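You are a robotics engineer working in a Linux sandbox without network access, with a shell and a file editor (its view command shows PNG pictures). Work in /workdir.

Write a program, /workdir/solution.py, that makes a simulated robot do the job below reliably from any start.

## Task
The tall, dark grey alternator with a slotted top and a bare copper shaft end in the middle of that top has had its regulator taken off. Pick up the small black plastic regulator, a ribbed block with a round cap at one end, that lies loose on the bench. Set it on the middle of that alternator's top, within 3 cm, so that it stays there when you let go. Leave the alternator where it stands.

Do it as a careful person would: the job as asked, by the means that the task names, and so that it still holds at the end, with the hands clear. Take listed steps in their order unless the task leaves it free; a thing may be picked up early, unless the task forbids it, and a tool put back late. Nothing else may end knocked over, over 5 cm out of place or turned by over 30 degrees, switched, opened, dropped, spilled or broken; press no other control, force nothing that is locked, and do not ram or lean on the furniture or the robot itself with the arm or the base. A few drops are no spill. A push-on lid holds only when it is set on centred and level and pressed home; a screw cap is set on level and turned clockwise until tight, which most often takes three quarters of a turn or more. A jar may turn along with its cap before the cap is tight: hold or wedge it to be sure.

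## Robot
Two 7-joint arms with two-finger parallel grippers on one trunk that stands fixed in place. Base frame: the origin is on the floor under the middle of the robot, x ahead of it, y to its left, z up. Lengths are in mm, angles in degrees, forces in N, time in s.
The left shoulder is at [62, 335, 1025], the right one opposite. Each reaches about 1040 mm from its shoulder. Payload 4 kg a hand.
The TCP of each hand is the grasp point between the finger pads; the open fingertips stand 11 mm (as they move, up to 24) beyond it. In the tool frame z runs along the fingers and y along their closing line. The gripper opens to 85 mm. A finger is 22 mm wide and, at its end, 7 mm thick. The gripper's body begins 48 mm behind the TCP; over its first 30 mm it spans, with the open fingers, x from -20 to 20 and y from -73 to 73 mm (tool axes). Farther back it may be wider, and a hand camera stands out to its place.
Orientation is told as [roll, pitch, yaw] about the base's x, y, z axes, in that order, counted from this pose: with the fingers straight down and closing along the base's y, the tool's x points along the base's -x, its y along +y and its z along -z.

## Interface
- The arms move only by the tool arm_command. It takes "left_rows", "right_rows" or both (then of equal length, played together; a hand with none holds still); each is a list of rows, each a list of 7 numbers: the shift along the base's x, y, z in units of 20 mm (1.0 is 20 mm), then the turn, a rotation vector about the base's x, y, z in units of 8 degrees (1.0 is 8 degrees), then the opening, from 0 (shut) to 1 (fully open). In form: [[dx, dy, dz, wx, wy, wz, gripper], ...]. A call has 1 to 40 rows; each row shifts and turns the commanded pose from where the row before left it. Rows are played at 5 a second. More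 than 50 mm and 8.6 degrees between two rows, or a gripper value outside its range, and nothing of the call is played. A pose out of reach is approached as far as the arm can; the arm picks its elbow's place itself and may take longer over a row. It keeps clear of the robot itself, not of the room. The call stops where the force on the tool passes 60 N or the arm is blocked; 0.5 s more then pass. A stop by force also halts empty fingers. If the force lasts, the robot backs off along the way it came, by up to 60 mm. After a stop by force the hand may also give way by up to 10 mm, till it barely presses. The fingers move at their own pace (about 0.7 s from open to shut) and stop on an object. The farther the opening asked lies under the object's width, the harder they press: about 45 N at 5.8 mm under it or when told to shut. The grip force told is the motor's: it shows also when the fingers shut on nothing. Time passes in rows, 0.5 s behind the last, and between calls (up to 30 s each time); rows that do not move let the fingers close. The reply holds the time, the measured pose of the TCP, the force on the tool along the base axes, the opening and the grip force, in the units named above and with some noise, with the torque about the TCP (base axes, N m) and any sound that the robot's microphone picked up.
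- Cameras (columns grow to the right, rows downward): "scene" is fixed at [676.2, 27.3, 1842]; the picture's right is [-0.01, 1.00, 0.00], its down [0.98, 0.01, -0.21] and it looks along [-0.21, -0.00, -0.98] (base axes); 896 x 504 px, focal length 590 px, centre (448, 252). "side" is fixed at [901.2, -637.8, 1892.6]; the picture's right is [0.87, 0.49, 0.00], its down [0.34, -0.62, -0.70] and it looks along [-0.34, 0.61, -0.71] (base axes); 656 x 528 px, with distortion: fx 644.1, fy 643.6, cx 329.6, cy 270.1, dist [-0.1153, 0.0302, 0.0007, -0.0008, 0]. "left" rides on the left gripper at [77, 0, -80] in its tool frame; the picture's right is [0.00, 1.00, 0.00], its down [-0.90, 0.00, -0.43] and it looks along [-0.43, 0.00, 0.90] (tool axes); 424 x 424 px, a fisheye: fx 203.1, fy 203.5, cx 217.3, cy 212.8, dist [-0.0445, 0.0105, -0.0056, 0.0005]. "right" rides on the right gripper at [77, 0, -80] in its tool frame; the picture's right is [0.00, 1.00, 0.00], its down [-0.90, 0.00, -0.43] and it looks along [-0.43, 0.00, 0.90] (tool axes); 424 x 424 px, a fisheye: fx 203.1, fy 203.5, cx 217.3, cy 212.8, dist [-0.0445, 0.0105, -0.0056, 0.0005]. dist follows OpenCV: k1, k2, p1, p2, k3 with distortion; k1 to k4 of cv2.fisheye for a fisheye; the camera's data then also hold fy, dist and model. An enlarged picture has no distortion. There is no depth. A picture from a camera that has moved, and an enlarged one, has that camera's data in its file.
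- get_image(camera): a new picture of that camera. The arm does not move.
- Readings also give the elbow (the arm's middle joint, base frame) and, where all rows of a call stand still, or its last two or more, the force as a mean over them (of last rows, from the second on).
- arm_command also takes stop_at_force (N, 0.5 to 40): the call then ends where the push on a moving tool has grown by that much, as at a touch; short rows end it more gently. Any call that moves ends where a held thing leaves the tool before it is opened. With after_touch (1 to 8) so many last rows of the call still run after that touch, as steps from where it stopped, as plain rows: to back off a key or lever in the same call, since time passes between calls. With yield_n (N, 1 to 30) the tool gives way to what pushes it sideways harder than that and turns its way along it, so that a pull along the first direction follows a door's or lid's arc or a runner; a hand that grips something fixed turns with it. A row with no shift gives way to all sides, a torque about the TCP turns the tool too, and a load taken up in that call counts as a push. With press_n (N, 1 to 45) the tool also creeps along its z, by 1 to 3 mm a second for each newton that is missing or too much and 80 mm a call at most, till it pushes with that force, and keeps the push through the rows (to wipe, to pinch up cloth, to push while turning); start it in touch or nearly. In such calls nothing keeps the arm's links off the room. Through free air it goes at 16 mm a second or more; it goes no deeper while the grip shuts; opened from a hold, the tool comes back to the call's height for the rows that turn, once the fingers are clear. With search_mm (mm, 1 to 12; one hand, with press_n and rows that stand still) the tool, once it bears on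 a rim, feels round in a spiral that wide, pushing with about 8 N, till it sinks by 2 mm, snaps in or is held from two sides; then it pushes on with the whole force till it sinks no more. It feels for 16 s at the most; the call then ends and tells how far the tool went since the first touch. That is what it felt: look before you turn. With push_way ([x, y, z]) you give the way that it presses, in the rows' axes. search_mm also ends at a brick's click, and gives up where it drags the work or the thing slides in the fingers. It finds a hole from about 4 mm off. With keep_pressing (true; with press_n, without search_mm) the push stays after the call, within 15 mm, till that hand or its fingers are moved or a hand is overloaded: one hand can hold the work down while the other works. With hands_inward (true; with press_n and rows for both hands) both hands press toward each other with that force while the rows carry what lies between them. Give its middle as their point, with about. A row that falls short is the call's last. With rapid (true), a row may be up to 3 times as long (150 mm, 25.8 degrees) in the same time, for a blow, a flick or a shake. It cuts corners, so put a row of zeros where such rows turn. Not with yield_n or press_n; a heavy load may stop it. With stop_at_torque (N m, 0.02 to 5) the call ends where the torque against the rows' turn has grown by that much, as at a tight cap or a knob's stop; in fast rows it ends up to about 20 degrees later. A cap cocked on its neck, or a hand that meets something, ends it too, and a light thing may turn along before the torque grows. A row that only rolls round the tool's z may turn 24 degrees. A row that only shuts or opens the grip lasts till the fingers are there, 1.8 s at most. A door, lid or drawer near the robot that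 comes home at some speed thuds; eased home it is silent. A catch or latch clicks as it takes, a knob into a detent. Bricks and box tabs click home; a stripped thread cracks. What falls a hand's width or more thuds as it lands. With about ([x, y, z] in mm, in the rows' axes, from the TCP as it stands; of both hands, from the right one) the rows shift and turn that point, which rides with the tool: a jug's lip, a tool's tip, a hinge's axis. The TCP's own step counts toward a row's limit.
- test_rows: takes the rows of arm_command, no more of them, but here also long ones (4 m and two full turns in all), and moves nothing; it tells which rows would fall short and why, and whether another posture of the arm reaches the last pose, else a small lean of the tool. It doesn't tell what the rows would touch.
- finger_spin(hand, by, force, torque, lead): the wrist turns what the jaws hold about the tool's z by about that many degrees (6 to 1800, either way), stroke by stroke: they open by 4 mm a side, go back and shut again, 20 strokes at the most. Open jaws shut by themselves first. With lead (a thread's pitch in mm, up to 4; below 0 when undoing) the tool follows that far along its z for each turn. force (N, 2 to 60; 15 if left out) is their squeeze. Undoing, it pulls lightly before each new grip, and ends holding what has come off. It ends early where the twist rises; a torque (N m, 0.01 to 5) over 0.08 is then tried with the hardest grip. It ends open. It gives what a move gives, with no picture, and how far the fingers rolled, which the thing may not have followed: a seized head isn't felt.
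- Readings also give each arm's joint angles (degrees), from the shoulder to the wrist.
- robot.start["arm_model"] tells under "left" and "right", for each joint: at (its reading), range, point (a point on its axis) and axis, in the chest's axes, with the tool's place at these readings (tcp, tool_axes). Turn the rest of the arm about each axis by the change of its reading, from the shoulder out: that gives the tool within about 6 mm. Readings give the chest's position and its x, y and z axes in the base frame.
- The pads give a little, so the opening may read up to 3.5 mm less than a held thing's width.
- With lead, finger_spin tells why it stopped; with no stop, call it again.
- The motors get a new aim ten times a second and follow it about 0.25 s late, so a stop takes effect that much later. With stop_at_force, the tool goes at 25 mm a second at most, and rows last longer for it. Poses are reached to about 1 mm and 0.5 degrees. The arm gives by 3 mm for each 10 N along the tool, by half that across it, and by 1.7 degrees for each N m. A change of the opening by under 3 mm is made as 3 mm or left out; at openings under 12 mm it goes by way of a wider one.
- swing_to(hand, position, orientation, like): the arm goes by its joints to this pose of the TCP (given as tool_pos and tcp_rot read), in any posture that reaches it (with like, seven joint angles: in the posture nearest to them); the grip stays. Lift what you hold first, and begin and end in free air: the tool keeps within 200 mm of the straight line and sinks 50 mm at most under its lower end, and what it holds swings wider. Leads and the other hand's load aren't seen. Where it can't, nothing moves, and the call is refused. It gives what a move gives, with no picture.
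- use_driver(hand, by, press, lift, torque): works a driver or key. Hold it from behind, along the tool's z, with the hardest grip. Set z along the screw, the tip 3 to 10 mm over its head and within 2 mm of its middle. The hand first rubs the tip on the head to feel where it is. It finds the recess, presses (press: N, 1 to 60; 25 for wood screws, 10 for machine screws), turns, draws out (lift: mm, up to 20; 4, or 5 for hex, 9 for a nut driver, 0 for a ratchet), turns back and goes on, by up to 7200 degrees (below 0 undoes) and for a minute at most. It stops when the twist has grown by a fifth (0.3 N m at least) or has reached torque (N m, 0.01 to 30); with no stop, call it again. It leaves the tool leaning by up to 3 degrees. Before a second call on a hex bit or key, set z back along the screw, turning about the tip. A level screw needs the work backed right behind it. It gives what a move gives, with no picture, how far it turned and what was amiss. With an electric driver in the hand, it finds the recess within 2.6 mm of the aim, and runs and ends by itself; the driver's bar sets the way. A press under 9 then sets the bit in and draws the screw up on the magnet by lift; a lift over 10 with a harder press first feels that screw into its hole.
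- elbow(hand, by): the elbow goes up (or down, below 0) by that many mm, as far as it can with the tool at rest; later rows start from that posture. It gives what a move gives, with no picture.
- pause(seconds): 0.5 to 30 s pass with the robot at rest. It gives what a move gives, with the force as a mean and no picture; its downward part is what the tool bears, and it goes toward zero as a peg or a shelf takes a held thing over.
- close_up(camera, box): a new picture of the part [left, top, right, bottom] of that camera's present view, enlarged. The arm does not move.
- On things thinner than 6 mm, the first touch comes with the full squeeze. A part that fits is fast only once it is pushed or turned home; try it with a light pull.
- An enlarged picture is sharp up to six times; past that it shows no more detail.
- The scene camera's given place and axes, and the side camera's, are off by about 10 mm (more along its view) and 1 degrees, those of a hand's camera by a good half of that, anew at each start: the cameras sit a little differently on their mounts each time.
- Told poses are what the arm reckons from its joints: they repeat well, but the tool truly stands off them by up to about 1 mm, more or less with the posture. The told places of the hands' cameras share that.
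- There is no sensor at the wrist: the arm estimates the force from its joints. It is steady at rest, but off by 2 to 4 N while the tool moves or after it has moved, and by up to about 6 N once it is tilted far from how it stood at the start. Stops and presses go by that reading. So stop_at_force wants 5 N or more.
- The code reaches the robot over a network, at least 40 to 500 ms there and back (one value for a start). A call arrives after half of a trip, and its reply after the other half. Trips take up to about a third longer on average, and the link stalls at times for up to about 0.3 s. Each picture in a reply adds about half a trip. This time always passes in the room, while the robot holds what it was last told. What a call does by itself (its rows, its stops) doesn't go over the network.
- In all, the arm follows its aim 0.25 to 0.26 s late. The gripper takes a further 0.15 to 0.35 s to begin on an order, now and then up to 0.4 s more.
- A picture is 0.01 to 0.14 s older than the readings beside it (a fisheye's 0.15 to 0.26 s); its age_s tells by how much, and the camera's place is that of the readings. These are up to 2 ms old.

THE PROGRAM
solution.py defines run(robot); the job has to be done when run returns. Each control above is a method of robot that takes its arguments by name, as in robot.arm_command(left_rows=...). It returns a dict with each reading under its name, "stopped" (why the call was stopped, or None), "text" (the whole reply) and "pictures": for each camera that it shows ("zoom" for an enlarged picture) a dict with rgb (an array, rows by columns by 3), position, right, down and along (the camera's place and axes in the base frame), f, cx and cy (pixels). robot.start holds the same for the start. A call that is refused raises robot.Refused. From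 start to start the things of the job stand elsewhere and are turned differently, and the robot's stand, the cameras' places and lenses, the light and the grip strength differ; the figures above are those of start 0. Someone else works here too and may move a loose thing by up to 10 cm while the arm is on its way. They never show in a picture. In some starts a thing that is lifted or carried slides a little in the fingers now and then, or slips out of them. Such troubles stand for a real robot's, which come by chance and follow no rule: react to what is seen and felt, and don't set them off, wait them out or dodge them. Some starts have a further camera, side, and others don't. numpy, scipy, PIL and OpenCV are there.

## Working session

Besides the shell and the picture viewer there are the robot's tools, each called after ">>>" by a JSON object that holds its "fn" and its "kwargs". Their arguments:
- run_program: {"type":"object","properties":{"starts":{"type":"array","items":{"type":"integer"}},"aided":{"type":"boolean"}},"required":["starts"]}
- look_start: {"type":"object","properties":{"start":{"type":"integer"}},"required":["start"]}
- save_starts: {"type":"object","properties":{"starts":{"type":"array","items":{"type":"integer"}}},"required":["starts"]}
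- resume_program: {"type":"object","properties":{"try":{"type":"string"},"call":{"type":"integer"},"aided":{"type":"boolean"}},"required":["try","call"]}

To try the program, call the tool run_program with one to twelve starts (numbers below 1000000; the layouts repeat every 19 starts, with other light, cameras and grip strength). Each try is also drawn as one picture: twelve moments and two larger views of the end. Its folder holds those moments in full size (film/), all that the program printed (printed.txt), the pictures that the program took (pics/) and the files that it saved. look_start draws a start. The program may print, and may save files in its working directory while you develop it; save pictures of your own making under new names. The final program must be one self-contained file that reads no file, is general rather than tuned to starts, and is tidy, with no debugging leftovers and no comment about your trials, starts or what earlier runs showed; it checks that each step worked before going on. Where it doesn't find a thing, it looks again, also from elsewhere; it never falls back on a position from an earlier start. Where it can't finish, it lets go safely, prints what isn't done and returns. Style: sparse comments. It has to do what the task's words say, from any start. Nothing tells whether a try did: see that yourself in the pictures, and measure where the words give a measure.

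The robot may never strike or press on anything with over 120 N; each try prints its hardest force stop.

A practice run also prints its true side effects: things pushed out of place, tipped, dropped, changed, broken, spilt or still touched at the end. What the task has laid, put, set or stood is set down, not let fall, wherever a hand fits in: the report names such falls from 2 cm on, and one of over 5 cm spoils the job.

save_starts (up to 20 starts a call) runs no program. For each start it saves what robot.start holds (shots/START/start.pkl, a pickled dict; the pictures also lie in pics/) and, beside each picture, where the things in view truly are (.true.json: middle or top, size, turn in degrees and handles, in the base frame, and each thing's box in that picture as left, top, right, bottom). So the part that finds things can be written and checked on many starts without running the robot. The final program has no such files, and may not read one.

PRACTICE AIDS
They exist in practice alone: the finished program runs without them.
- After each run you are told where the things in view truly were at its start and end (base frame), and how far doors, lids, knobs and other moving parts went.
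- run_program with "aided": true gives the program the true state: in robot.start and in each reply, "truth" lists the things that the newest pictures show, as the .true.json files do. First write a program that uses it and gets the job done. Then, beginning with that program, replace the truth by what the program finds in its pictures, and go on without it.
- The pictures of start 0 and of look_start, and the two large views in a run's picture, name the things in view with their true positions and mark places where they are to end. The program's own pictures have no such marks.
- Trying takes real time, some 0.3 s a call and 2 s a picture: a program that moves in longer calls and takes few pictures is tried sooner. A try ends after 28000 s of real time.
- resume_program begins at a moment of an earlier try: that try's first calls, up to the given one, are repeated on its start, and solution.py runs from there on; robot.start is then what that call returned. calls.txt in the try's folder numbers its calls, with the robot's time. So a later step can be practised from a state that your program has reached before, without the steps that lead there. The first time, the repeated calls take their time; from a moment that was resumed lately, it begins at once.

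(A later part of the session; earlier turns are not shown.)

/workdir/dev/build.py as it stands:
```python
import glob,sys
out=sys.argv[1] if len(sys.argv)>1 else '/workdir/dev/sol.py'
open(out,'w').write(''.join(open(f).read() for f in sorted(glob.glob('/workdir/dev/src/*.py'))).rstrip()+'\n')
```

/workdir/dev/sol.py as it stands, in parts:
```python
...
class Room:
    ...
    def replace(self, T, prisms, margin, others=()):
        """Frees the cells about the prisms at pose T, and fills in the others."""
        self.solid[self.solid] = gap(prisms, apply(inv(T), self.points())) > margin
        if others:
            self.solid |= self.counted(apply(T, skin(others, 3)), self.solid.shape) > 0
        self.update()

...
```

```bash
cd /workdir; cat dev/src/5_finding.py dev/src/6_planning.py; cat /tmp/t.py; cat dev/data.py; cat dev/plantest.py
```

```text
# Finding the parts

def peaks(score, apart, count):
    places = np.argwhere((score == ndimage.maximum_filter(score, apart)) & (score > 0))
    return places[np.argsort(-score[tuple(places.T)])[:count]]


def best_views(room, views, point, count):
    return sorted((v for v in views if room.shows(v, point)), key=lambda v: norm(v.eye - point))[:count]


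def dark_with_copper(T, views):
    """Whether the top at T is darker than the bench, and its shaft redder than that top."""
    top, shaft = apply(T, polar(45, np.arange(120, 241, 4), -24)), apply(T, polar(7.5, np.arange(0, 360, 15), -6))
    dark, red = [], []
    for view in views:
        grey, copper = np.median(view.at(view.rgb, top), axis=0) + 1, view.at(view.rgb, shaft) + 1
        dark.append(grey.mean() / np.percentile(view.grey[view.free > 0], 90))
        red.append(np.percentile(copper[:, 0] / copper[:, 2], 75) * grey[2] / grey[0])
    return np.median(dark) < 0.8 and np.median(red) > 1.1


def find_alternator(room, views):
    """The tall round top that shows the rectifier's pattern about a copper shaft, or None."""
    tops = room.tops()
    radius = room.CELL * norm(np.indices((51, 51)) - 25, axis=0)
    inner, outer = radius < 50, (radius > 80) & (radius < 100)
    plateau = (cv2.filter2D((np.abs(tops - HEIGHT + 17) < 24).astype("f4"), -1, inner / inner.sum())
               - cv2.filter2D((tops > HEIGHT - 40).astype("f4"), -1, outer / outer.sum()))
    spots = np.array([polar(*place, -8) for place in DIODES + BOLTS])
    offsets = np.stack(np.meshgrid(*[np.arange(-21, 22, 3)] * 2, [-4, 0, 4]), -1).reshape(-1, 1, 3)
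    found = []
    for cell in peaks(blurred(plateau, 2) - 0.3, 25, 6):
        middle = np.r_[room.corner[:2] + (cell + 0.5) * room.CELL, room.bench + HEIGHT]
        near = best_views(room, views, middle, 6)
        if len(near) < 2:
            continue
        tries = (pose(middle + offsets[:, 0])[:, None] @ turn("z", np.arange(0, 360, 5.0))).reshape(-1, 4, 4)
        points, shine = apply(tries, spots), 0
        for view in near:
            k = view.scale(middle)
            shine += np.tanh(view.at(blurred(view.log, 2.5 * k) - blurred(view.log, 6 * k), points) / 0.3).mean(1)
        T = ALTERNATOR.fit(tries[shine.argmax()], near, [4, 4, 4, 0.01, 0.01, 4], (1, 1, 1))
        if dark_with_copper(T, near):
            found.append((ALTERNATOR.score(T, near), T))
    score, T = max(found, key=lambda f: f[0], default=(0, None))
    return T if score > 0.25 else None


RESTS = [np.eye(4)]
REGULATOR_SKIN = skin(REGULATOR.parts, 2.5)


def footprint(T, cell, size=55):
    image = np.zeros((size, size), "u1")
    for part in REGULATOR.parts:
        if not part.shine:
            corners = apply(T, part.corners)[:, 1::-1] / cell + size // 2
            cv2.fillConvexPoly(image, cv2.convexHull(np.round(8 * corners).astype("i4")), 1, shift=3)
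    return image


def regulator_guesses(room, views, count):
    """Poses at which the bench, seen from above, has a dark patch of the regulator's shape."""
    cell = 2.5
    xs, ys = np.arange(400, 1050, cell), np.arange(-400, 650, cell)
    points = grid(xs, ys, room.bench + 12)
    seen = np.array([v.at(np.where(v.free > 0, v.log - np.percentile(v.log, 90), np.nan).astype("f4"), points, np.nan)
                     for v in views])
    known = np.isfinite(seen).sum(0)
    light = np.take_along_axis(np.sort(seen, axis=0), (0.75 * known).astype(int)[None], 0)[0]
    light = cv2.morphologyEx(np.clip(np.nan_to_num(light, nan=-0.3), -0.6, 0.1), cv2.MORPH_OPEN, np.ones((5, 5)))
    poses = [turn("z", yaw) @ rest for rest in RESTS for yaw in range(0, 360, 10)]
    scores = []
    for T in poses:
        inner = footprint(T, cell)
        outer = cv2.dilate(inner, cv2.getStructuringElement(cv2.MORPH_ELLIPSE, (9, 9))) - inner
        inner, outer = inner / inner.sum() / 2, outer / outer.sum() / 2
        spread = cv2.filter2D(light ** 2, -1, outer + inner) - cv2.filter2D(light, -1, outer + inner) ** 2
        scores.append(cv2.filter2D(light, -1, outer - inner) / np.sqrt(np.abs(spread) + 0.1 ** 2))
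    scores = np.array(scores)
    return [shifted(poses[scores[:, i, j].argmax()], [xs[i], ys[j], room.bench]) for i, j in peaks(scores.max(0), 15, count)]


def find_regulator(room, views):
    """Likely poses of the regulator on the bench, the best first, with their scores."""
    found = []
    for guess in regulator_guesses(room, views, 4):
        near = best_views(room, views, guess[:3, 3] + 15 * UP, 4)
        if near:
            for T in (guess, shifted(turn("z", 180) @ shifted(guess, -guess[:3, 3]), guess[:3, 3])):
                found.append(REGULATOR.search(T, near, [5, 5, 1.5, 0.01, 0.01, 10]))
    return sorted(found, key=lambda f: -f[1])


# Planning

# What the fingers can hold, its width, and how far their closing line may be turned and slanted from x.
HOLDS = [(BODY, 42, (40, 4)), (CAP, 29, (50, 22))]
BALANCE = np.array([0.0, -2.0, 0.0])
SEAT = np.array([2.5, 0.0, 0.0])
TOP_SOLIDS = [pin(0, 0, 66, -HEIGHT, -26, sides=24), pin(0, 0, 54, -30, -7, sides=24), pin(*STUD, 4, -8, 9)]
SPARE, RELEASE, STAND_OFF, LIFT, HOVER = 22.0, 14.0, 55.0, 15.0, 28.0


@functools.cache
def hand_points(width):
    return np.vstack([skin(HAND, 16), skin(fingers(width)[:2], 6), skin(fingers(width)[2:], 11)])


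def backed(T, by):
    return T @ pose([0, 0, -by])


def legs(path, step, angle):
    """The poses along a path, no farther apart than that."""
    poses = []
    for A, B in zip(path, path[1:]):
        n = int(max(norm(B[:3, 3] - A[:3, 3]) / step, norm(turn_between(A, B)) / angle)) + 1
        poses.append(between(A, B, np.arange(1, n + 1) / n))
    return np.concatenate(poses)


def holding(part, hold, choices):
    """Tool poses, widths and merits of grasps: turn, slant, tilt, shift, rise and spin in each row of choices."""
    prism, width, _ = HOLDS[hold]
    angle, slant, tilt, shift, rise, spin = choices.T
    foot, height = prism.corners[prism.corners[:, 2] == 0], prism.corners[:, 2].max()
    extent = polar(1, angle) @ foot.T
    sides = foot[np.stack([extent.argmin(1), extent.argmax(1)], 1)]
    lines = (sides[:, :, None] + np.outer(np.arange(1, height), UP)).reshape(len(choices), -1, 3)
    tools = part @ pose(sides.mean(1) + height / 2 * UP) @ turn("z", angle - 90) @ turn("x", 180 + slant) @ turn("y", tilt)
    tips = np.array([(x, side * (w / 2 + y), fingertip(w)) for x in (-11, 11) for y in (0, 8)
                     for side in (-1, 1) for w in (width, width + SPARE)])
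    corners = apply(tools, tips)
    lowest = np.take_along_axis(corners, corners[..., 2:].argmin(1)[:, None], 1)[:, 0] - tools[:, :3, 3]
    level = unit(np.cross(tools[:, :3, 1], UP))
    upward = np.cross(level, tools[:, :3, 1])
    lift = (apply(part, foot)[:, 2].min() + 4.5 + np.abs(rise) - corners[..., 2].min(1)) / upward[:, 2]
    tools = shifted(tools, level * (shift - (lowest * level).sum(1))[:, None] + upward * lift[:, None]) @ turn("z", spin)

    local, tip = inv(tools) @ part, fingertip(width)
    x, _, z = np.moveaxis(apply(local, lines), -1, 0)
    cover = np.clip(np.minimum(11 - np.abs(x), tip - z) / 5, 0, 1).reshape(len(choices), 2, -1).sum(2).min(1)
    good = (cover >= 4) & (tools[:, 2, 2] < -0.35)
    rest = REGULATOR_SKIN[gap([prism], REGULATOR_SKIN) > 0.5]
    x, y, z = np.moveaxis(apply(local[good], rest), -1, 0)
    good[good] = ~(((np.abs(x) < 12.5) & (z < tip + 2) & (np.abs(y) > width / 2)) | ((z < -38) & (np.abs(x) < 25))).any(1)
    merit = np.minimum(cover, 8) + 6 * (prism is BODY) - np.abs(angle) / 15 - np.abs(slant) / 3
    return tools, width, np.where(good, merit, -np.inf)


class Planner:
    def __init__(self, room, shoulder):
        self.room, self.shoulder = room, shoulder

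    def posture(self, T):
        """With the elbow up: wrist, elbow, the wrist's bend and the last joint's angle."""
        upper, lower = 421.0, 314.0
        wrist = apply(T, WRIST[None])[..., 0, :]
        span, way = norm(wrist - self.shoulder, axis=-1, keepdims=True), unit(wrist - self.shoulder)
        out = (span ** 2 + upper ** 2 - lower ** 2) / (2 * span)
        elbow = self.shoulder + way * out + unit(UP - way * way[..., 2:]) * np.sqrt(np.maximum(upper ** 2 - out ** 2, 0))
        x, y, z = np.einsum("...i,...ij->j...", unit(wrist - elbow), T[..., :3, :3])
        return wrist, elbow, np.degrees(np.arccos(z)), -np.degrees(np.arctan2(y, x))

    def reach(self, T):
        """How far the arm is from its limits; below 0 it is past them."""
        wrist, _, bend, roll = self.posture(T)
        return np.min([724 - norm(wrist - self.shoulder, axis=-1), 113 - bend, bend - 12, 165 - np.abs(roll)], axis=0)

    def slack(self, T, body):
        """The room that is left about the body's points and the forearm, beyond what they need."""
        points, need = apply(T, body), np.clip(0.1 * norm(body, axis=1), 4, 12)
        wrist, elbow, _, _ = self.posture(T)
        forearm = wrist[..., None, :] + np.linspace(0.1, 1, 10)[:, None] * (elbow - wrist)[..., None, :]
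        bench = 4 * (points[..., 2] - self.room.bench - need + 2)
        return np.minimum(np.minimum(self.room.gap(points) - need, bench).min(-1), self.room.gap(forearm).min(-1) - 60)

    def route(self, start, goal, body):
        """A short path with room about it, found by nudging two stops on the way. Returns it and its least room."""
        def judged(stops):
            path = [start, *(shifted(between(start, goal, np.clip(s[3] / 100, 0, 1)), s[:3]) for s in stops), goal]
            poses = legs(path, 12, 4)
            left = np.minimum(self.slack(poses, body), 3 * self.reach(poses))
            return len(poses) + (np.maximum(14 - left, 0) ** 2).sum() / 8 + 20 * max(-left.min(), 0), path, left.min()

        firsts = [np.array([[*(-a * start[:3, 2] + b * UP), 0], [*(-a * goal[:3, 2] + b * UP), 100]])
                  for a, b in ((0, 0), (60, 0), (130, 0), (0, 80))]
        (cost, path, left), stops = min(((judged(s), s) for s in firsts), key=lambda j: j[0][0])
        for size in np.repeat(np.geomspace(60, 8, 20), 8):
            trial = stops + rng.normal(0, size, (2, 4)) * (rng.random((2, 4)) < 0.5)
            result = judged(trial)
            if result[0] < cost:
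                (cost, path, left), stops = result, trial
        return path, left

    def placing(self, alternator, held, width, roll):
        """The best tool pose that sets the held regulator level on the shaft, and its merit."""
        yaws = np.arange(0, 360, 4.0)
        seated = pose(SEAT) @ turn("z", yaws) @ pose(-BALANCE)
        tools = alternator @ seated @ inv(held)
        stud = polar(*STUD, np.arange(0, 10, 3.0))
        part = gap(REGULATOR.parts, apply(inv(seated), stud)).min(-1) - 4
        jaws = gap(fingers(width) + fingers(width + RELEASE), apply(inv(tools) @ alternator, stud)).min(-1) - 4
        reach = np.minimum(self.reach(tools), self.reach(shifted(tools, HOVER * UP)))
        slack = self.slack(shifted(tools, 10 * UP), hand_points(width))
        merit = (np.minimum(np.minimum(part, jaws), 8) + 4 * np.abs(np.sin(np.radians(yaws))) + np.minimum(reach, 10) / 3
                 - np.abs(self.posture(tools)[3] - roll) / 25)
        merit[(reach < 0) | (np.minimum(part, jaws) < 2) | (slack < 0)] = -np.inf
        return tools[merit.argmax()], merit.max()

    def picks(self, part, alternator, roll):
        """Grasps with room about them from which the regulator can be placed, the best first."""
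        def judged(hold, choices):
            tools, widths, merit = holding(part, hold, choices)
            lifted, back = shifted(tools, LIFT * UP), backed(tools, STAND_OFF)
            reach = np.min([self.reach(T) for T in (tools, lifted, back)], axis=0)
            good = np.flatnonzero(np.isfinite(merit) & (reach > 0))
            open_hand, shut_hand = hand_points(HOLDS[hold][1] + SPARE), hand_points(HOLDS[hold][1])
            slack = np.min([self.slack(tools[good], open_hand), self.slack(back[good], open_hand),
                            self.slack(backed(tools[good], STAND_OFF / 2), open_hand), self.slack(lifted[good], shut_hand)], axis=0)
            camera_up = np.clip(tools[good, 2, :3] @ unit(CAMERA[:3, 3]), 0.5, 1)
            merit = (merit[good] + np.minimum(slack, 10) + 2 * np.minimum(slack, 2) + 10 * camera_up
                     + np.minimum(reach[good], 10) / 4 - np.abs(self.posture(tools[good])[3] - roll) / 60)
            return merit, choices[good], tools[good], slack

        found = []
        for hold, (_, width, limits) in enumerate(HOLDS):
            limits = np.array([*limits, 180, 12, 8])
            for spin in (0, 180):
                choices = np.c_[rng.uniform(-1, 1, (6000, 5)) * limits, np.full(6000, spin)]
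                merit, choices, tools, slack = judged(hold, choices)
                for size in (0.15, 0.1, 0.05):
                    best = choices[np.argsort(-merit)[:20]]
                    more = np.repeat(best, 20, axis=0)
                    more[:, :5] = np.clip(more[:, :5] + size * rng.normal(size=(len(more), 5)) * [40, 30, 60, 20, 20], -limits, limits)
                    merit, choices, tools, slack = judged(hold, np.vstack([best, more]))
                for i in np.argsort(-merit)[:20]:
                    onward = self.placing(alternator, inv(tools[i]) @ part, width, self.posture(tools[i])[3])[1]
                    found.append((merit[i] + onward, tools[i], width, choices[i], slack[i]))
        return sorted(found, key=lambda pick: -pick[0])

import sys; sys.path.insert(0,'/workdir/dev')
from plantest import *
ims=[]
for k in sys.argv[1:]:
    d,r,A,T,P=prep(k); t=time.time(); G=P.picks(T,A,-90); print(k,len(G),round(time.time()-t,1)); seen=set()
    ims.append(roompic(r,A[:3,3],3)[:,:510])
    for merit,tool,w,ch,sl in G:
        if (w,ch[5]) in seen: continue
        seen.add((w,ch[5]))
        body=hand_points(w+SPARE); pts=apply(tool,body); need=np.clip(0.1*norm(body,axis=1),4,12); g=r.gap(pts)-need; i=g.argmin()
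        print(f"  {w} m{merit:.0f} {ch.round()} {desc(P,tool,T)} slack {sl:.1f} at {body[i].round()} {(pts[i]-A[:3,3]*[1,1,0]).round()}")
cv2.imwrite('pics/a.png',np.vstack([np.hstack(ims[:3]),np.hstack(ims[3:6])]))
import pickle,sys,time,os
sys.path.insert(0,'/workdir/dev')
import subprocess; subprocess.run([sys.executable,'/workdir/dev/build.py'])
from sol import *
np.set_printoptions(precision=2,suppress=True,linewidth=170)
def load(key):
    if key.startswith('o'):
        o=pickle.load(open(f'/workdir/runs/008_start{key[1:]}/survey.pkl','rb'))
        d=dict(survey=[dict(pic=v['raw'],truth=v['truth']) for v in o['views']],reg=[],alt=[],start=o['start'])
    else: d=pickle.load(open(f'/workdir/runs/010_start{key}/data.pkl','rb'))
    d['truth']={t['name']:t for v in d['survey'] for t in v['truth']}
    return d
def calibrated(key):
    d=load(key); views=[View(v['pic'],85) for v in d['survey']]
    f=f'/workdir/dev/cal_{key}.pkl'
    if not os.path.exists(f):
        t=time.time(); m,pts=calibrate(views); print('cal',time.time()-t)
        pickle.dump((m,pts,[inv(v.told)@v.pose for v in views]),open(f,'wb'))
    m,pts,offs=pickle.load(open(f,'rb'))
    for v,o in zip(views,offs): v.mount(o)
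    d.update(views=views,mount=m,points=pts)
    return d
KEYS=['0','1','7','o0','o8','o14','o18']
def roomof(key,fresh=False):
    d=calibrated(key); f=f'/workdir/dev/room_{key}.pkl'
    if fresh or not os.path.exists(f):
        t=time.time(); r=Room(d['views'],d['points'][:,2]); print(key,'room',round(time.time()-t),r.bench)
        pickle.dump(r,open(f,'wb'))
    d['room']=pickle.load(open(f,'rb')); return d
def truepose(t,kind):
    c=np.array(t['centre'],float)
    if kind=='reg': return pose(c-[0,0,14],[0,0,t['yaw']])
    return pose([c[0],c[1],1023],[0,0,t['yaw']+90])
def draw(model,T,v,size=600,half=None):
    k=size/v.grey.shape[1]; o=np.zeros(2)
    im=(255*(v.rgb[...,::-1]/255)**0.6).astype('u1')
    if half:
        h=half*v.scale(T[:3,3]); o=v.project(T[:3,3])-h; k=size/(2*h)
    im=cv2.warpAffine(im,np.array([[k,0,-o[0]*k],[0,k,-o[1]*k]]),(size,size),flags=cv2.INTER_CUBIC)
    p,a,s=model.edges(T,v)
    for (u,w),ss in zip((v.project(apply(T,p))-o)*k,s): cv2.circle(im,(int(u*8),int(w*8)),8,(0,255,0) if ss else (255,128,0),-1,shift=3)
    return im
def col(z,top=280):
    c=cv2.applyColorMap(np.clip(z/top*255,0,255).astype('u1'),cv2.COLORMAP_TURBO); c[z<=0]=0; return c
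def roompic(r,alt,S=3):
    x0,y0=((alt[:2]+[-140,-160]-r.corner[:2])/4).astype(int); W,H=170,100
    o=r.corner+np.array([x0,y0,0])*4
    def show(m,marks):
        im=cv2.resize(col(m),None,fx=S,fy=S,interpolation=0)
        for a,b,rr in marks: cv2.circle(im,(int(b/4*S),int(a/4*S)),int(rr/4*S),(255,255,255),1)
        return im
    sub=r.solid[x0:x0+H,y0:y0+W]; zz=5+4*np.arange(1,81)
    a=alt-o; mk=[(a[0],a[1],68),(a[0]+112,a[1]+221,12)]
    out=[show((sub*zz).max(2),mk),show((sub*zz)[:,:,:25].max(2),mk)]
    for y in (150,221):
        j=int((a[1]+y)/4); m=np.pad((sub[:,j-1:j+2].any(1)*zz).T[::-1],((20,0),(0,0))); xr=a[0]+112+(221-y)*.268
        out.append(show(m,[(400-(1070-o[2]),xr,12 if y>200 else 32)]))
    return np.hstack(out)
import sys; sys.path.insert(0,'/workdir/dev')
from data import *
def prep(k):
    d=roomof(k); r=d['room']; A=truepose(d['truth']['dirty alternator'],'alt'); T=truepose(d['truth']['spare regulator'],'reg')
    A[2,3]=r.bench+143; T[2,3]=r.bench
    r.replace(A,[pin(0,0,72,-26,25,sides=24)],0,TOP_SOLIDS); r.replace(T,REGULATOR.parts,10)
    return d,r,A,T,Planner(r,np.array([62,335,1025.]))
def desc(P,tool,T):
    z=-tool[:3,2]; h=inv(T)@tool
    return f"lean {np.degrees(np.arccos(z[2])):.0f} az {np.degrees(np.arctan2(z[1],z[0]))%360:.0f} {'flip' if tool[2,0]>0 else 'low'} roll {P.posture(tool)[3]:.0f} reach {P.reach(tool):.0f}"
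if __name__=='__main__':
  for k in KEYS:
    d,r,A,T,P=prep(k); t=time.time(); pk=P.picks(T,A,-90); print(k,T[:2,3],len(pk),round(time.time()-t,1),len(hand_points(42.)))
    for tool,w in pk[:2]:
        held=inv(tool)@T; pl,m=P.placing(A,held,w,P.posture(tool)[3]); t=time.time()
        body=np.vstack([hand_points(w),apply(held,REGULATOR_SKIN[::6])])
        path,left=P.route(shifted(tool,LIFT*UP),shifted(pl,HOVER*UP),body)
        print('   ',w,desc(P,tool,T),'slack',P.slack(tool,hand_points(w+SPARE)).round(1),'| place',desc(P,pl,T),round(m,1),'| route',round(left,1),[(p[:3,3]-tool[:3,3]).round().astype(int).tolist() for p in path[1:]],round(time.time()-t,1))
```

```bash
cd /workdir; python3 - <<'E'
p='dev/src/6_planning.py'
s=open(p).read()
s=s.replace("""                for size in (0.15, 0.1, 0.05):
                    best =""","""                for size in (0.15, 0.1, 0.05) if len(merit) else ():
                    best =""")
s=s.replace("tools, widths, merit = holding","tools, _, merit = holding")
open(p,'w').write(s)
E
time python3 /tmp/t.py o14 o18 1 0 7 o8
```

```text
o14 40 1.3
  29 m-8 [ 21. -16. -42.  -1.   1.   0.] lean 44 az 128 low roll -90 reach 35 slack -8.1 at [  81.   47. -168.] [ 109.  391. 1000.]
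  29 m-11 [ 21. -10. -61.   6.   2. 180.] lean 61 az 117 flip roll 109 reach 34 slack -10.5 at [-53.  18. -81.] [ 98. 307. 904.]
o18 room 24 879.967311431175
o18 80 2.5
  29 m37 [15.  2. 62.  2.  5.  0.] lean 62 az 195 flip roll -140 reach 25 slack 2.0 at [-20. -61. -44.] [ 33. 230. 915.]
  29 m35 [ -1.   8.  44.   4.   3. 180.] lean 44 az 186 low roll 98 reach 12 slack 7.7 at [ 20.  56. -27.] [ 68. 242. 928.]
  42 m-6 [-17.   0.  22.   4.   1.   0.] lean 22 az 162 flip roll 3 reach 39 slack -12.0 at [  -0.  -40. -174.] [  99.  246. 1072.]
  42 m-15 [ -1.  -0.  27.   3.  -1. 180.] lean 27 az 177 low roll 156 reach 9 slack -12.0 at [ -35.  -20. -125.] [ 125.  169. 1037.]
1 room 23 881.528953332595
1 80 2.5
  42 m44 [ -3.   2. -58.   2.   0. 180.] lean 58 az 179 flip roll -154 reach 11 slack 8.7 at [ 20.  69. -77.] [-53.  81. 969.]
  29 m43 [ -7.   1. -53.   4.   8. 180.] lean 53 az 176 flip roll -138 reach 11 slack 9.8 at [ 20.  69. -92.] [-19.  87. 989.]
  29 m38 [-32.   2. -36.   3.   5.   0.] lean 36 az 149 low roll -149 reach 10 slack 11.6 at [ 98.  17. -76.] [-47. 226. 921.]
  42 m-inf [26.  1. -2. -7.  1.  0.] lean 2 az 193 low roll 128 reach 28 slack 9.8 at [ 20. -69. -92.] [  35.   81. 1002.]
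0 room 22 882.6752447589937
0 80 2.4
  29 m40 [10.  3. 32.  9.  4.  0.] lean 32 az 114 flip roll 91 reach 44 slack 10.7 at [  81.  -47. -143.] [  72.  211. 1085.]
  29 m37 [ 11.   1.  29.   9.  -6. 180.] lean 29 az 111 low roll -96 reach 48 slack 11.2 at [ 98. -17. -76.] [-18. 301. 937.]
  42 m1 [ 17.   0.  17.  10.   0. 180.] lean 17 az 117 low roll -121 reach 44 slack -5.6 at [ -20.   35. -125.] [  70.  178. 1037.]
  42 m-11 [ 1. -1. 24.  6.  0.  0.] lean 24 az 99 flip roll 80 reach 42 slack -12.0 at [  35.  -47. -149.] [  93.  180. 1062.]
7 room 22 880.8417708705499
7 80 2.2
  29 m48 [ 0. -1. 33.  3.  7.  0.] lean 33 az 168 flip roll -15 reach 11 slack 10.0 at [ 20.  61. -44.] [-17.  85. 967.]
  29 m42 [-17.   0.  34.   6.   4. 180.] lean 34 az 152 low roll -148 reach 11 slack 20.1 at [ 98.  -6. -76.] [-113.  199.  923.]
  42 m-11 [ 17.   1.  29.   1.  -1. 180.] lean 29 az 187 low roll 139 reach 26 slack -11.7 at [ 20. -69. -92.] [-13.  57. 981.]
  42 m-inf [18.  0. 16.  6.  0.  0.] lean 16 az 187 flip roll -29 reach 39 slack -12.0 at [  98.  -17. -116.] [ 103.  158. 1049.]
o8 room 21 880.6620750086306
o8 80 2.6
  42 m43 [-19.  -0. -31.  -2.   0. 180.] lean 31 az 165 flip roll -26 reach 9 slack 5.7 at [-20. -63. -30.] [  8. 253. 926.]
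  29 m43 [  4.  -3. -50.   2.   7. 180.] lean 51 az 190 flip roll -114 reach 24 slack 10.0 at [-20. -56. -27.] [ 14. 235. 923.]
  29 m36 [ -1.  -0. -32.  -0.   8.   0.] lean 32 az 183 low roll 125 reach 23 slack 12.3 at [ 3. 34. 21.] [ 68. 220. 900.]
  42 m-inf [  1.  -0.  -1. -10.   1.   0.] lean 1 az 193 low roll 150 reach 15 slack 4.5 at [-3. 40. 18.] [ 20. 223. 891.]
real	2m17.982s
user	2m36.358s
sys	0m16.245s
```

View /workdir/pics/a.png

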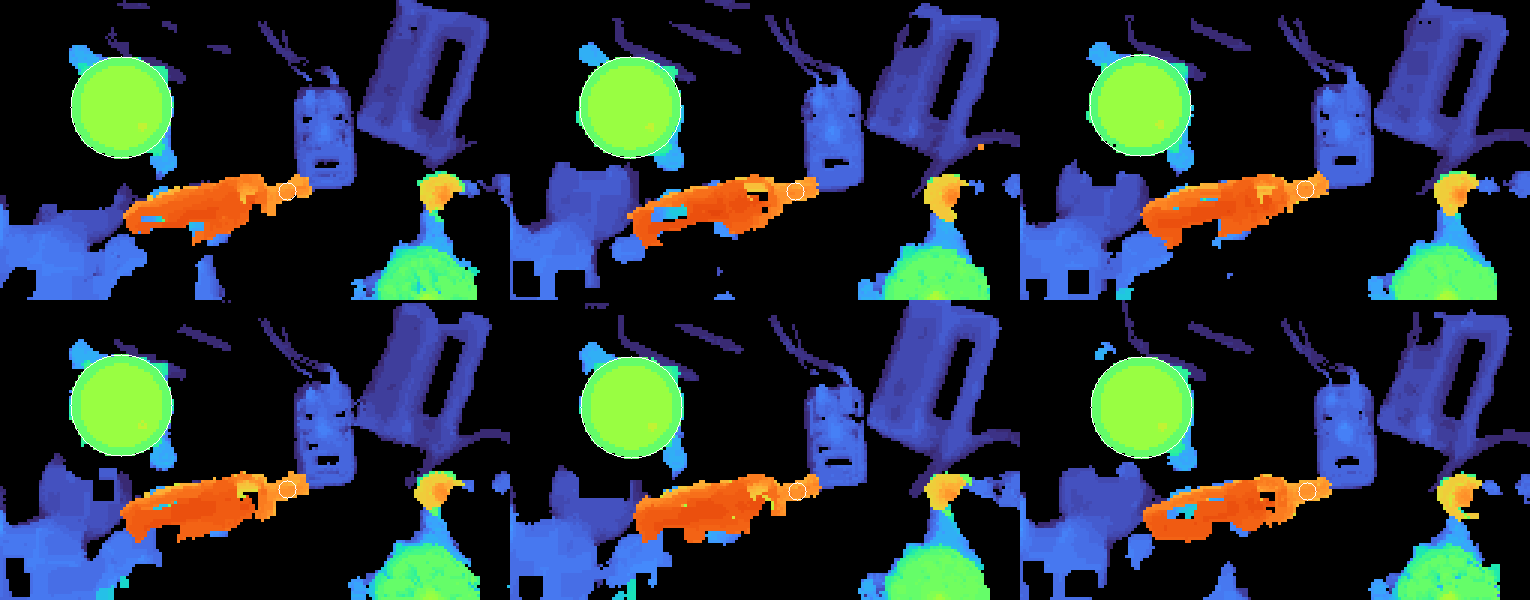

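>>> {"fn": "look_start", "kwargs": {"start": 14}}

```text
clock: 0.0
left_tool_pos: [347.4, 143.6, 1214.3]
left_tcp_rot: [-0.2, 0.0, -0.2]
left_ft_force: [0.0, 0.0, 0.0]
left_moment: [0.0, 0.0, 0.0]
left_grip_width: 85.2
left_grasp_force: 0.2
left_joint angles: [29.1, 5.3, -4.1, 70.0, 0.2, 104.6, 147.1]
left_elbow: [95.9, 315.9, 1443.9]
right_tool_pos: [347.7, -144.1, 1183.1]
right_tcp_rot: [0.0, 0.0, 0.0]
right_ft_force: [0.0, 0.0, 0.0]
right_moment: [0.0, 0.0, 0.0]
right_grip_width: 85.2
right_grasp_force: 0.0
right_joint angles: [32.3, 4.4, -0.5, 76.8, 0.0, 98.8, 147.2]
right_elbow: [90.0, -316.9, 1444.1]
chest position: [0.1, -0.0, 1025.0]
chest axes: [[1.0, -0.0002, 0.0], [0.0002, 1.0, 0.0], [0.0, 0.0, 1.0]]
pictures: runs/012_start14/pics/000_scene.png, runs/012_start14/pics/000_right.png, runs/012_start14/pics/000_left.png, runs/012_start14/pics/000_side.png
```

View /workdir/runs/012_start14/pics/000_scene.png

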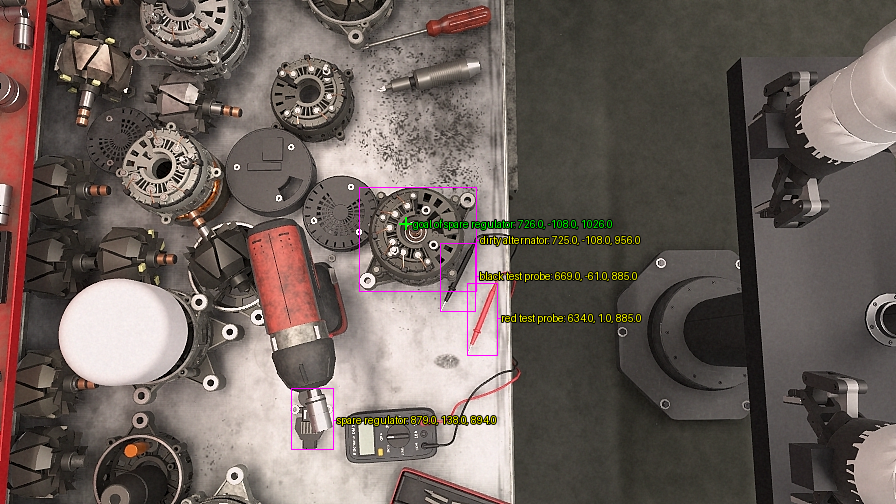

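View /workdir/runs/012_start14/pics/000_side.png

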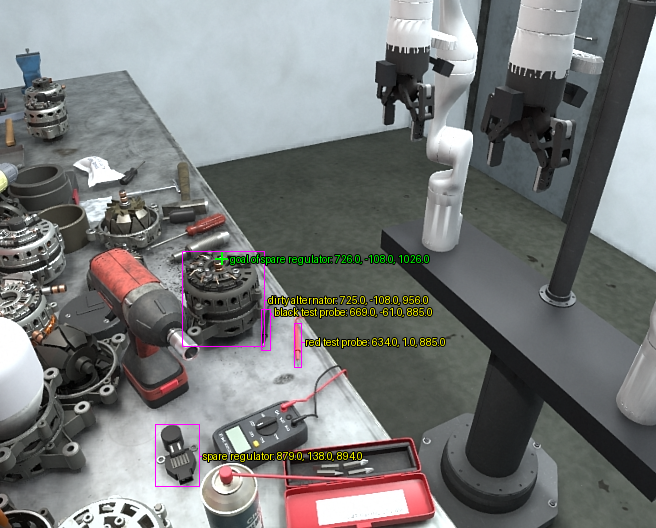

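```bash
cd /workdir; cat dev/base.py; ls runs runs/009_start*/ | head -80; ls runs/010_start0
```

```text
import numpy as np
from scipy.spatial.transform import Rotation as Rot
R0 = np.diag([-1.0, 1.0, -1.0])
def rpy2R(r): return Rot.from_euler('xyz', r, degrees=True).as_matrix() @ R0
def R2rpy(R): return Rot.from_matrix(R @ R0).as_euler('xyz', degrees=True)
class Arm:
    def __init__(s, robot, hand):
        s.robot, s.hand, s.last, s.grip = robot, hand, robot.start, 1.0
    @property
    def p(s): return np.array(s.last[s.hand+'_tool_pos'], float)
    @property
    def R(s): return rpy2R(s.last[s.hand+'_tcp_rot'])
    def rows(s, p, R=None, step=40, turn=8):
        d = np.array(p, float)-s.p
        w = np.zeros(3) if R is None else Rot.from_matrix(R @ s.R.T).as_rotvec(degrees=True)
        n = max(1, int(np.ceil(max(np.linalg.norm(d)/step, np.linalg.norm(w)/turn))))
        return [[*map(float, d/n/20), *map(float, w/n/8), s.grip]]*n
    def play(s, rows, **k):
        s.last = s.robot.arm_command(**{s.hand+'_rows': rows}, **k)
        return s.last
    def go(s, p, R=None, step=40, turn=8, **k):
        rows = s.rows(p, R, step, turn)
        for i in range(0, len(rows), 40):
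            r = s.play(rows[i:i+40], **k)
            if r['stopped']: break
        return r
    def jaws(s, mm, n=4):
        s.grip = mm/85
        return s.play([[0,0,0,0,0,0,s.grip]]*n)
    def show(s, tag=''):
        r = s.last; h = s.hand
        print(tag, r['clock'], r[h+'_tool_pos'], r[h+'_tcp_rot'], 'F', r[h+'_ft_force'], 'M', r[h+'_moment'], 'w', r[h+'_grip_width'], r[h+'_grasp_force'], r[h+'_joint angles'], r['stopped'])
def thing(r, name):
    t = [x for x in r.get('truth', []) if x['name'] == name]
    return t[0] if t else None
def zoom(robot, cam, c, half):
    p = robot.start['pictures'][cam]
    d = np.array(c)-p['position']; z = d@p['along']
    u = p['cx']+p['f']*(d@p['right'])/z; v = p['cy']+p['f']*(d@p['down'])/z
    h = half*p['f']/z
    return robot.close_up(camera=cam, box=[int(u-h), int(v-h), int(u+h), int(v+h)])
CAM = np.array([77., 0, -80]); LOOK = np.array([-0.43, 0, 0.90])
def tool(lean, az, spin=0):
    """lean degrees from vertical, the wrist displaced toward azimuth az; spin 0 has the camera below."""
    return Rot.from_euler('z', az+180, degrees=True).as_matrix() @ rpy2R([0, -lean, 0]) @ Rot.from_euler('z', spin, degrees=True).as_matrix()
def hzoom(robot, a, c, half):
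    import cv2
    R = a.R; pos = a.p+R@CAM
    d = np.array(c)-pos
    v = np.array([d@R[:,1], d@(R@[-0.9,0,-0.43]), d@(R@LOOK)])
    th = np.arctan2(np.hypot(*v[:2]), v[2]); uv = np.array([217.3,212.8])+203*th*v[:2]/max(np.hypot(*v[:2]),1e-6)
    h = half*203/np.linalg.norm(v)
    return robot.close_up(camera=a.hand, box=[int(uv[0]-h), int(uv[1]-h), int(uv[0]+h), int(uv[1]+h)])
runs:
002_start0
003_start0
004_start0
005_start0
006_start0
007_start1
007_start7
007_start8
007_start9
008_start0
008_start14
008_start18
008_start8
009_start20
009_start26
009_start27
009_start28
009_start34
009_start35
009_start39
009_start45
009_start46
009_start47
009_start53
009_start54
010_start0
010_start1
010_start7
011_start7
012_start14

runs/009_start20/:
calls.txt
film
film.png
log.txt
pics
pics.pkl
printed.txt
solution.py

runs/009_start26/:
calls.txt
film
film.png
log.txt
pics
pics.pkl
printed.txt
solution.py

runs/009_start27/:
calls.txt
film
film.png
log.txt
pics
pics.pkl
printed.txt
solution.py

runs/009_start28/:
calls.txt
film
film.png
log.txt
pics
pics.pkl
printed.txt
solution.py

runs/009_start34/:
calls.txt
film
film.png
log.txt
pics
pics.pkl
printed.txt
calls.txt
data.pkl
film
film.png
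pics
printed.txt
solution.py
```

```bash
cd /workdir; sed -n '/^def run/,$p' runs/009_start20/solution.py; cat runs/009_start28/log.txt; cat runs/009_start28/calls.txt | cut -c1-200 | head -40; sed -n '/^def run/,$p' runs/010_start0/solution.py
```

```text
def run(robot):
    import pickle
    a = Arm(robot, 'left')
    log = open('log.txt','w'); pics=[]
    rng = np.random.default_rng(int(abs(robot.start['pictures']['scene']['position']).sum()*10))
    def reg(tag):
        t = thing(a.last, 'spare regulator')
        if t: print(tag, a.last['clock'], t['centre'], t['yaw'], t['tilt'], 'in', np.round(a.R.T@(np.array(t['centre'])-a.p)).astype(int), 'w', a.last['left_grip_width'], a.last['left_grasp_force'], a.last['left_ft_force'][2], a.last['stopped'] and a.last['stopped'][:90], [l for l in a.last['text'].split('\n') if 'sound' in l or 'hear' in l], file=log, flush=True)
        return t
    def snap(tag):
        a.play([[0,0,0,0,0,0,a.grip]]*2)
        r = robot.get_image(camera='left'); z = hzoom(robot, a, a.p+a.R[:,2]*15, 62)
        pics.append(dict(tag=tag, raw=r['pictures']['left'], zoom=z['pictures']['zoom'], p=a.p, R=a.R, w=a.last['left_grip_width'], truth=z['truth']))
    def slow(p, R, tag):
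        rows = a.rows(p, R, step=20)
        for i in range(0, len(rows), 3):
            r = a.play(rows[i:i+3]); reg(tag)
            if r['stopped']: return False
        return True
    alt = np.array(thing(robot.start, 'dirty alternator')['centre'])
    t = reg('start')
    a.jaws(62, 1)
    kind = rng.choice(['hex','cap']); spin = rng.choice([0,-180])
    if spin: a.go([480,170,1200], tool(20,180,-90))
    for k in range(4):
        yaw = np.radians(t['yaw']); ey = np.array([-np.sin(yaw), np.cos(yaw), 0])
        back = ey if ey[0] < 0 else -ey
        az = np.degrees(np.arctan2(back[1], back[0])); lean = 35 if spin else 28
        if spin and t['centre'][0]-alt[0] > 60: lean = 58
        R = tool(lean, az, spin); L = np.radians(lean)
        g = np.array(t['centre'])+(-9 if kind=='hex' else 29)*ey; g[2] = 880+4+11*np.sin(L)+23*np.cos(L); g += back*(23*np.sin(L)-11*np.cos(L)-(0 if kind=='hex' else 3))
        if k == 0: a.go(g-R[:,2]*250, R); reg('far')
        a.go(g-R[:,2]*50+[0,0,10], R); snap('pre'); t2 = reg('pre')
        if np.linalg.norm(np.subtract(t2['centre'], t['centre'])) < 2: break
        a.go(a.p-R[:,2]*60, R); t = reg('again')
    a.go(g, R, step=10); reg('at')
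    a.jaws(0, 6); reg('shut '+kind+str(spin))
    ok = slow(g+[0,0,25], R, 'lift'); 
    if ok: snap('lift')
    ok = ok and slow(np.array([alt[0]-20, g[1], 940]), R, 'back') and slow(np.array([alt[0]-20, g[1], 1090]), R, 'up')
    t = reg('lift2')
    if ok and a.last['left_grip_width'] > 10:
        off = R.T@(np.array(t['centre'])-a.p)
        R2 = tool(min(lean,35), 165., spin) if lean<40 else tool(lean,165.,spin)
        ang = rng.uniform(0, 2*np.pi); d = rng.choice([5,7,9])*np.array([np.cos(ang), np.sin(ang)])
        goal = np.array([alt[0]+d[0], alt[1]+d[1], 1037])
        ok = slow(goal+[0,0,35]-R2@off, R2, 'over')
        if ok: snap('over')
        t = reg('over')
        if ok and a.last['left_grip_width'] > 10:
            off = a.R.T@(np.array(t['centre'])-a.p)
            a.go(goal+[0,0,8]-R2@off, R2, step=10); reg('near')
            a.go(goal+[0,0,-15]-R2@off, R2, step=2, stop_at_force=5); t0 = reg('touch')
            a.jaws(62, 6); reg('open')
            a.go(a.p-R2[:,2]*60+[0,0,20], R2, step=10); reg('back'); snap('end')
            t = reg('end')
            print('RESULT', kind, spin, 'set', np.subtract(t0['centre'], [alt[0], alt[1], 0]).tolist(), t0['yaw'], t0['tilt'], 'end', np.subtract(t['centre'], [alt[0], alt[1], 0]).tolist(), t['yaw'], t['tilt'], file=log)
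    a.play([[0,0,0,0,0,0,a.grip]]*5); reg('last'); snap('last'); log.close()
    pickle.dump(pics, open('pics.pkl','wb'))
start 0.0 [713.0, 80.0, 894.0] -85.0 0 in [-377  -88  289] w 85.1 0.1 0.0 None []
far 3.3 [713.0, 80.0, 894.0] -85.0 0 in [ -2   0 269] w 62.4 0.0 1.2 None []
pre 5.9 [713.0, 80.0, 894.0] -85.0 0 in [ 3  0 77] w 62.4 0.1 1.6 None []
at 8.1 [713.0, 80.0, 894.0] -85.0 0 in [-2  0 19] w 62.4 0.1 1.9 None []
shut hex0 10.3 [714.0, 81.0, 894.0] -86.0 0 in [-2  1 20] w 41.7 37.5 3.9 None []
lift 11.3 [713.0, 81.0, 917.0] -86.0 0 in [-2  1 20] w 41.7 37.5 -0.2 None []
back 13.8 [666.0, 81.0, 924.0] -86.0 0 in [-2  0 19] w 41.7 37.1 1.3 None []
up 15.0 [666.0, 81.0, 981.0] -86.0 0 in [-2  1 19] w 41.7 37.2 0.5 None []
up 16.3 [665.0, 80.0, 1037.0] -86.0 0 in [-2  1 19] w 41.7 36.6 -1.1 None []
up 17.2 [665.0, 81.0, 1074.0] -86.0 0 in [-2  1 20] w 41.7 37.3 -0.3 None []
lift2 17.2 [665.0, 81.0, 1074.0] -86.0 0 in [-2  1 20] w 41.7 37.3 -0.3 None []
over 18.4 [669.0, 22.0, 1073.0] -94.0 0 in [-2  0 19] w 41.7 37.5 1.7 None []
over 19.6 [673.0, -35.0, 1071.0] -103.0 0 in [-2  0 20] w 41.7 37.3 0.3 None []
over 20.5 [674.0, -53.0, 1072.0] -106.0 0 in [-2  1 19] w 41.7 37.3 -0.2 None []
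over 21.5 [674.0, -53.0, 1072.0] -106.0 0 in [-2  1 19] w 41.7 36.9 0.3 None []
near 23.0 [674.0, -54.0, 1045.0] -106.0 0 in [-2  0 19] w 41.7 36.9 2.0 None []
touch 25.2 [674.0, -54.0, 1037.0] -106.0 0 in [-2  1 19] w 41.7 37.4 3.3 stopped in row 8 (left hand): the force on the tool changed by as much as was asked; the c []
open 27.6 [674.0, -54.0, 1037.0] -106.0 0 in [-2  1 19] w 61.9 0.0 2.8 None []
back 29.9 [674.0, -54.0, 1037.0] -106.0 0 in [ 7  1 98] w 61.9 0.0 0.6 None []
end 30.9 [674.0, -54.0, 1037.0] -106.0 0 in [ 7  0 97] w 61.9 0.0 0.6 None []
RESULT hex 0 set [-1.0, 4.0, 1037.0] -106.0 0 end [-1.0, 4.0, 1037.0] -106.0 0
last 32.8 [674.0, -54.0, 1037.0] -106.0 0 in [ 6  0 97] w 61.9 0.0 0.6 None []
1 1.2 s arm_command
2 3.3 s arm_command
3 4.9 s arm_command
4 5.9 s arm_command
5 6.0 s get_image
6 6.2 s close_up
7 8.1 s arm_command
8 10.3 s arm_command
9 11.3 s arm_command
10 12.3 s arm_command
11 12.4 s get_image
12 12.6 s close_up
13 13.8 s arm_command
14 15.0 s arm_command
15 16.3 s arm_command
16 17.2 s arm_command
17 18.4 s arm_command
18 19.6 s arm_command
19 20.5 s arm_command
20 21.5 s arm_command
21 21.6 s get_image
22 21.8 s close_up
23 23.0 s arm_command
24 25.2 s arm_command
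25 27.6 s arm_command
26 29.9 s arm_command
27 30.9 s arm_command
28 31.0 s get_image
29 31.1 s close_up
30 32.8 s arm_command
31 33.8 s arm_command
32 33.9 s get_image
33 34.1 s close_up
def run(robot):
    import pickle
    b = Arm(robot,'right'); b.go([330,-330,1200])
    a = Arm(robot, 'left'); out=dict(survey=[], reg=[], alt=[], start=robot.start)
    def settle(): a.play([[0,0,0,0,0,0,a.grip]]*2)
    for pos, lean, az, spin in SURVEY:
        R = tool(lean, az, spin)
        r = a.go(np.array(pos)-R@CAM, R)
        if 'reach' in r['text']: print('reach', pos)
        settle(); r = robot.get_image(camera='left')
        out['survey'].append(dict(pic=r['pictures']['left'], truth=r['truth'], p=a.p, R=a.R, q=a.last['left_joint angles']))
    tr = {t['name']:t for v in out['survey'] for t in v['truth']}
    alt = np.array(tr['dirty alternator']['centre']); alt[2]=1015
    reg = np.array(tr['spare regulator']['centre'])
    def look(key, c, half, pos, lean, az, spin):
        R = tool(lean, az, spin)
        r = a.go(np.array(pos)-R@CAM, R)
        if 'reach' in r['text'] or r['stopped']: print('reach', key, pos, r['stopped'])
        settle(); r = hzoom(robot, a, c, half)
        out[key].append(dict(pic=r['pictures']['zoom'], truth=r['truth'], p=a.p, R=a.R))
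    look('alt', alt, 75, alt+[-30,70,220], 30, 180, -220)
    look('alt', alt, 75, alt+[0,0,200], 35, 165, -180)
    look('alt', alt, 75, alt+[-40,-50,200], 35, 150, -140)
    look('alt', alt, 75, alt+[-90,0,200], 25, 165, -80)
    look('alt', alt, 75, alt+[-140,0,140], 30, 175, 0)
    look('reg', reg, 55, reg+[-170,0,180], 30, 180, 0)
    look('reg', reg, 55, reg+[-170,0,100], 35, 180, 0)
    look('reg', reg, 55, reg+[-110,0,200], 15, 180, 0)
    look('reg', reg, 55, reg+[-110,0,330], 25, 180, -90)
    look('reg', reg, 55, reg+[-50,0,300], 35, 180, -180)
    look('reg', reg, 55, reg+[-30,0,190], 35, 180, -180)
    pickle.dump(out, open('data.pkl','wb'))
```

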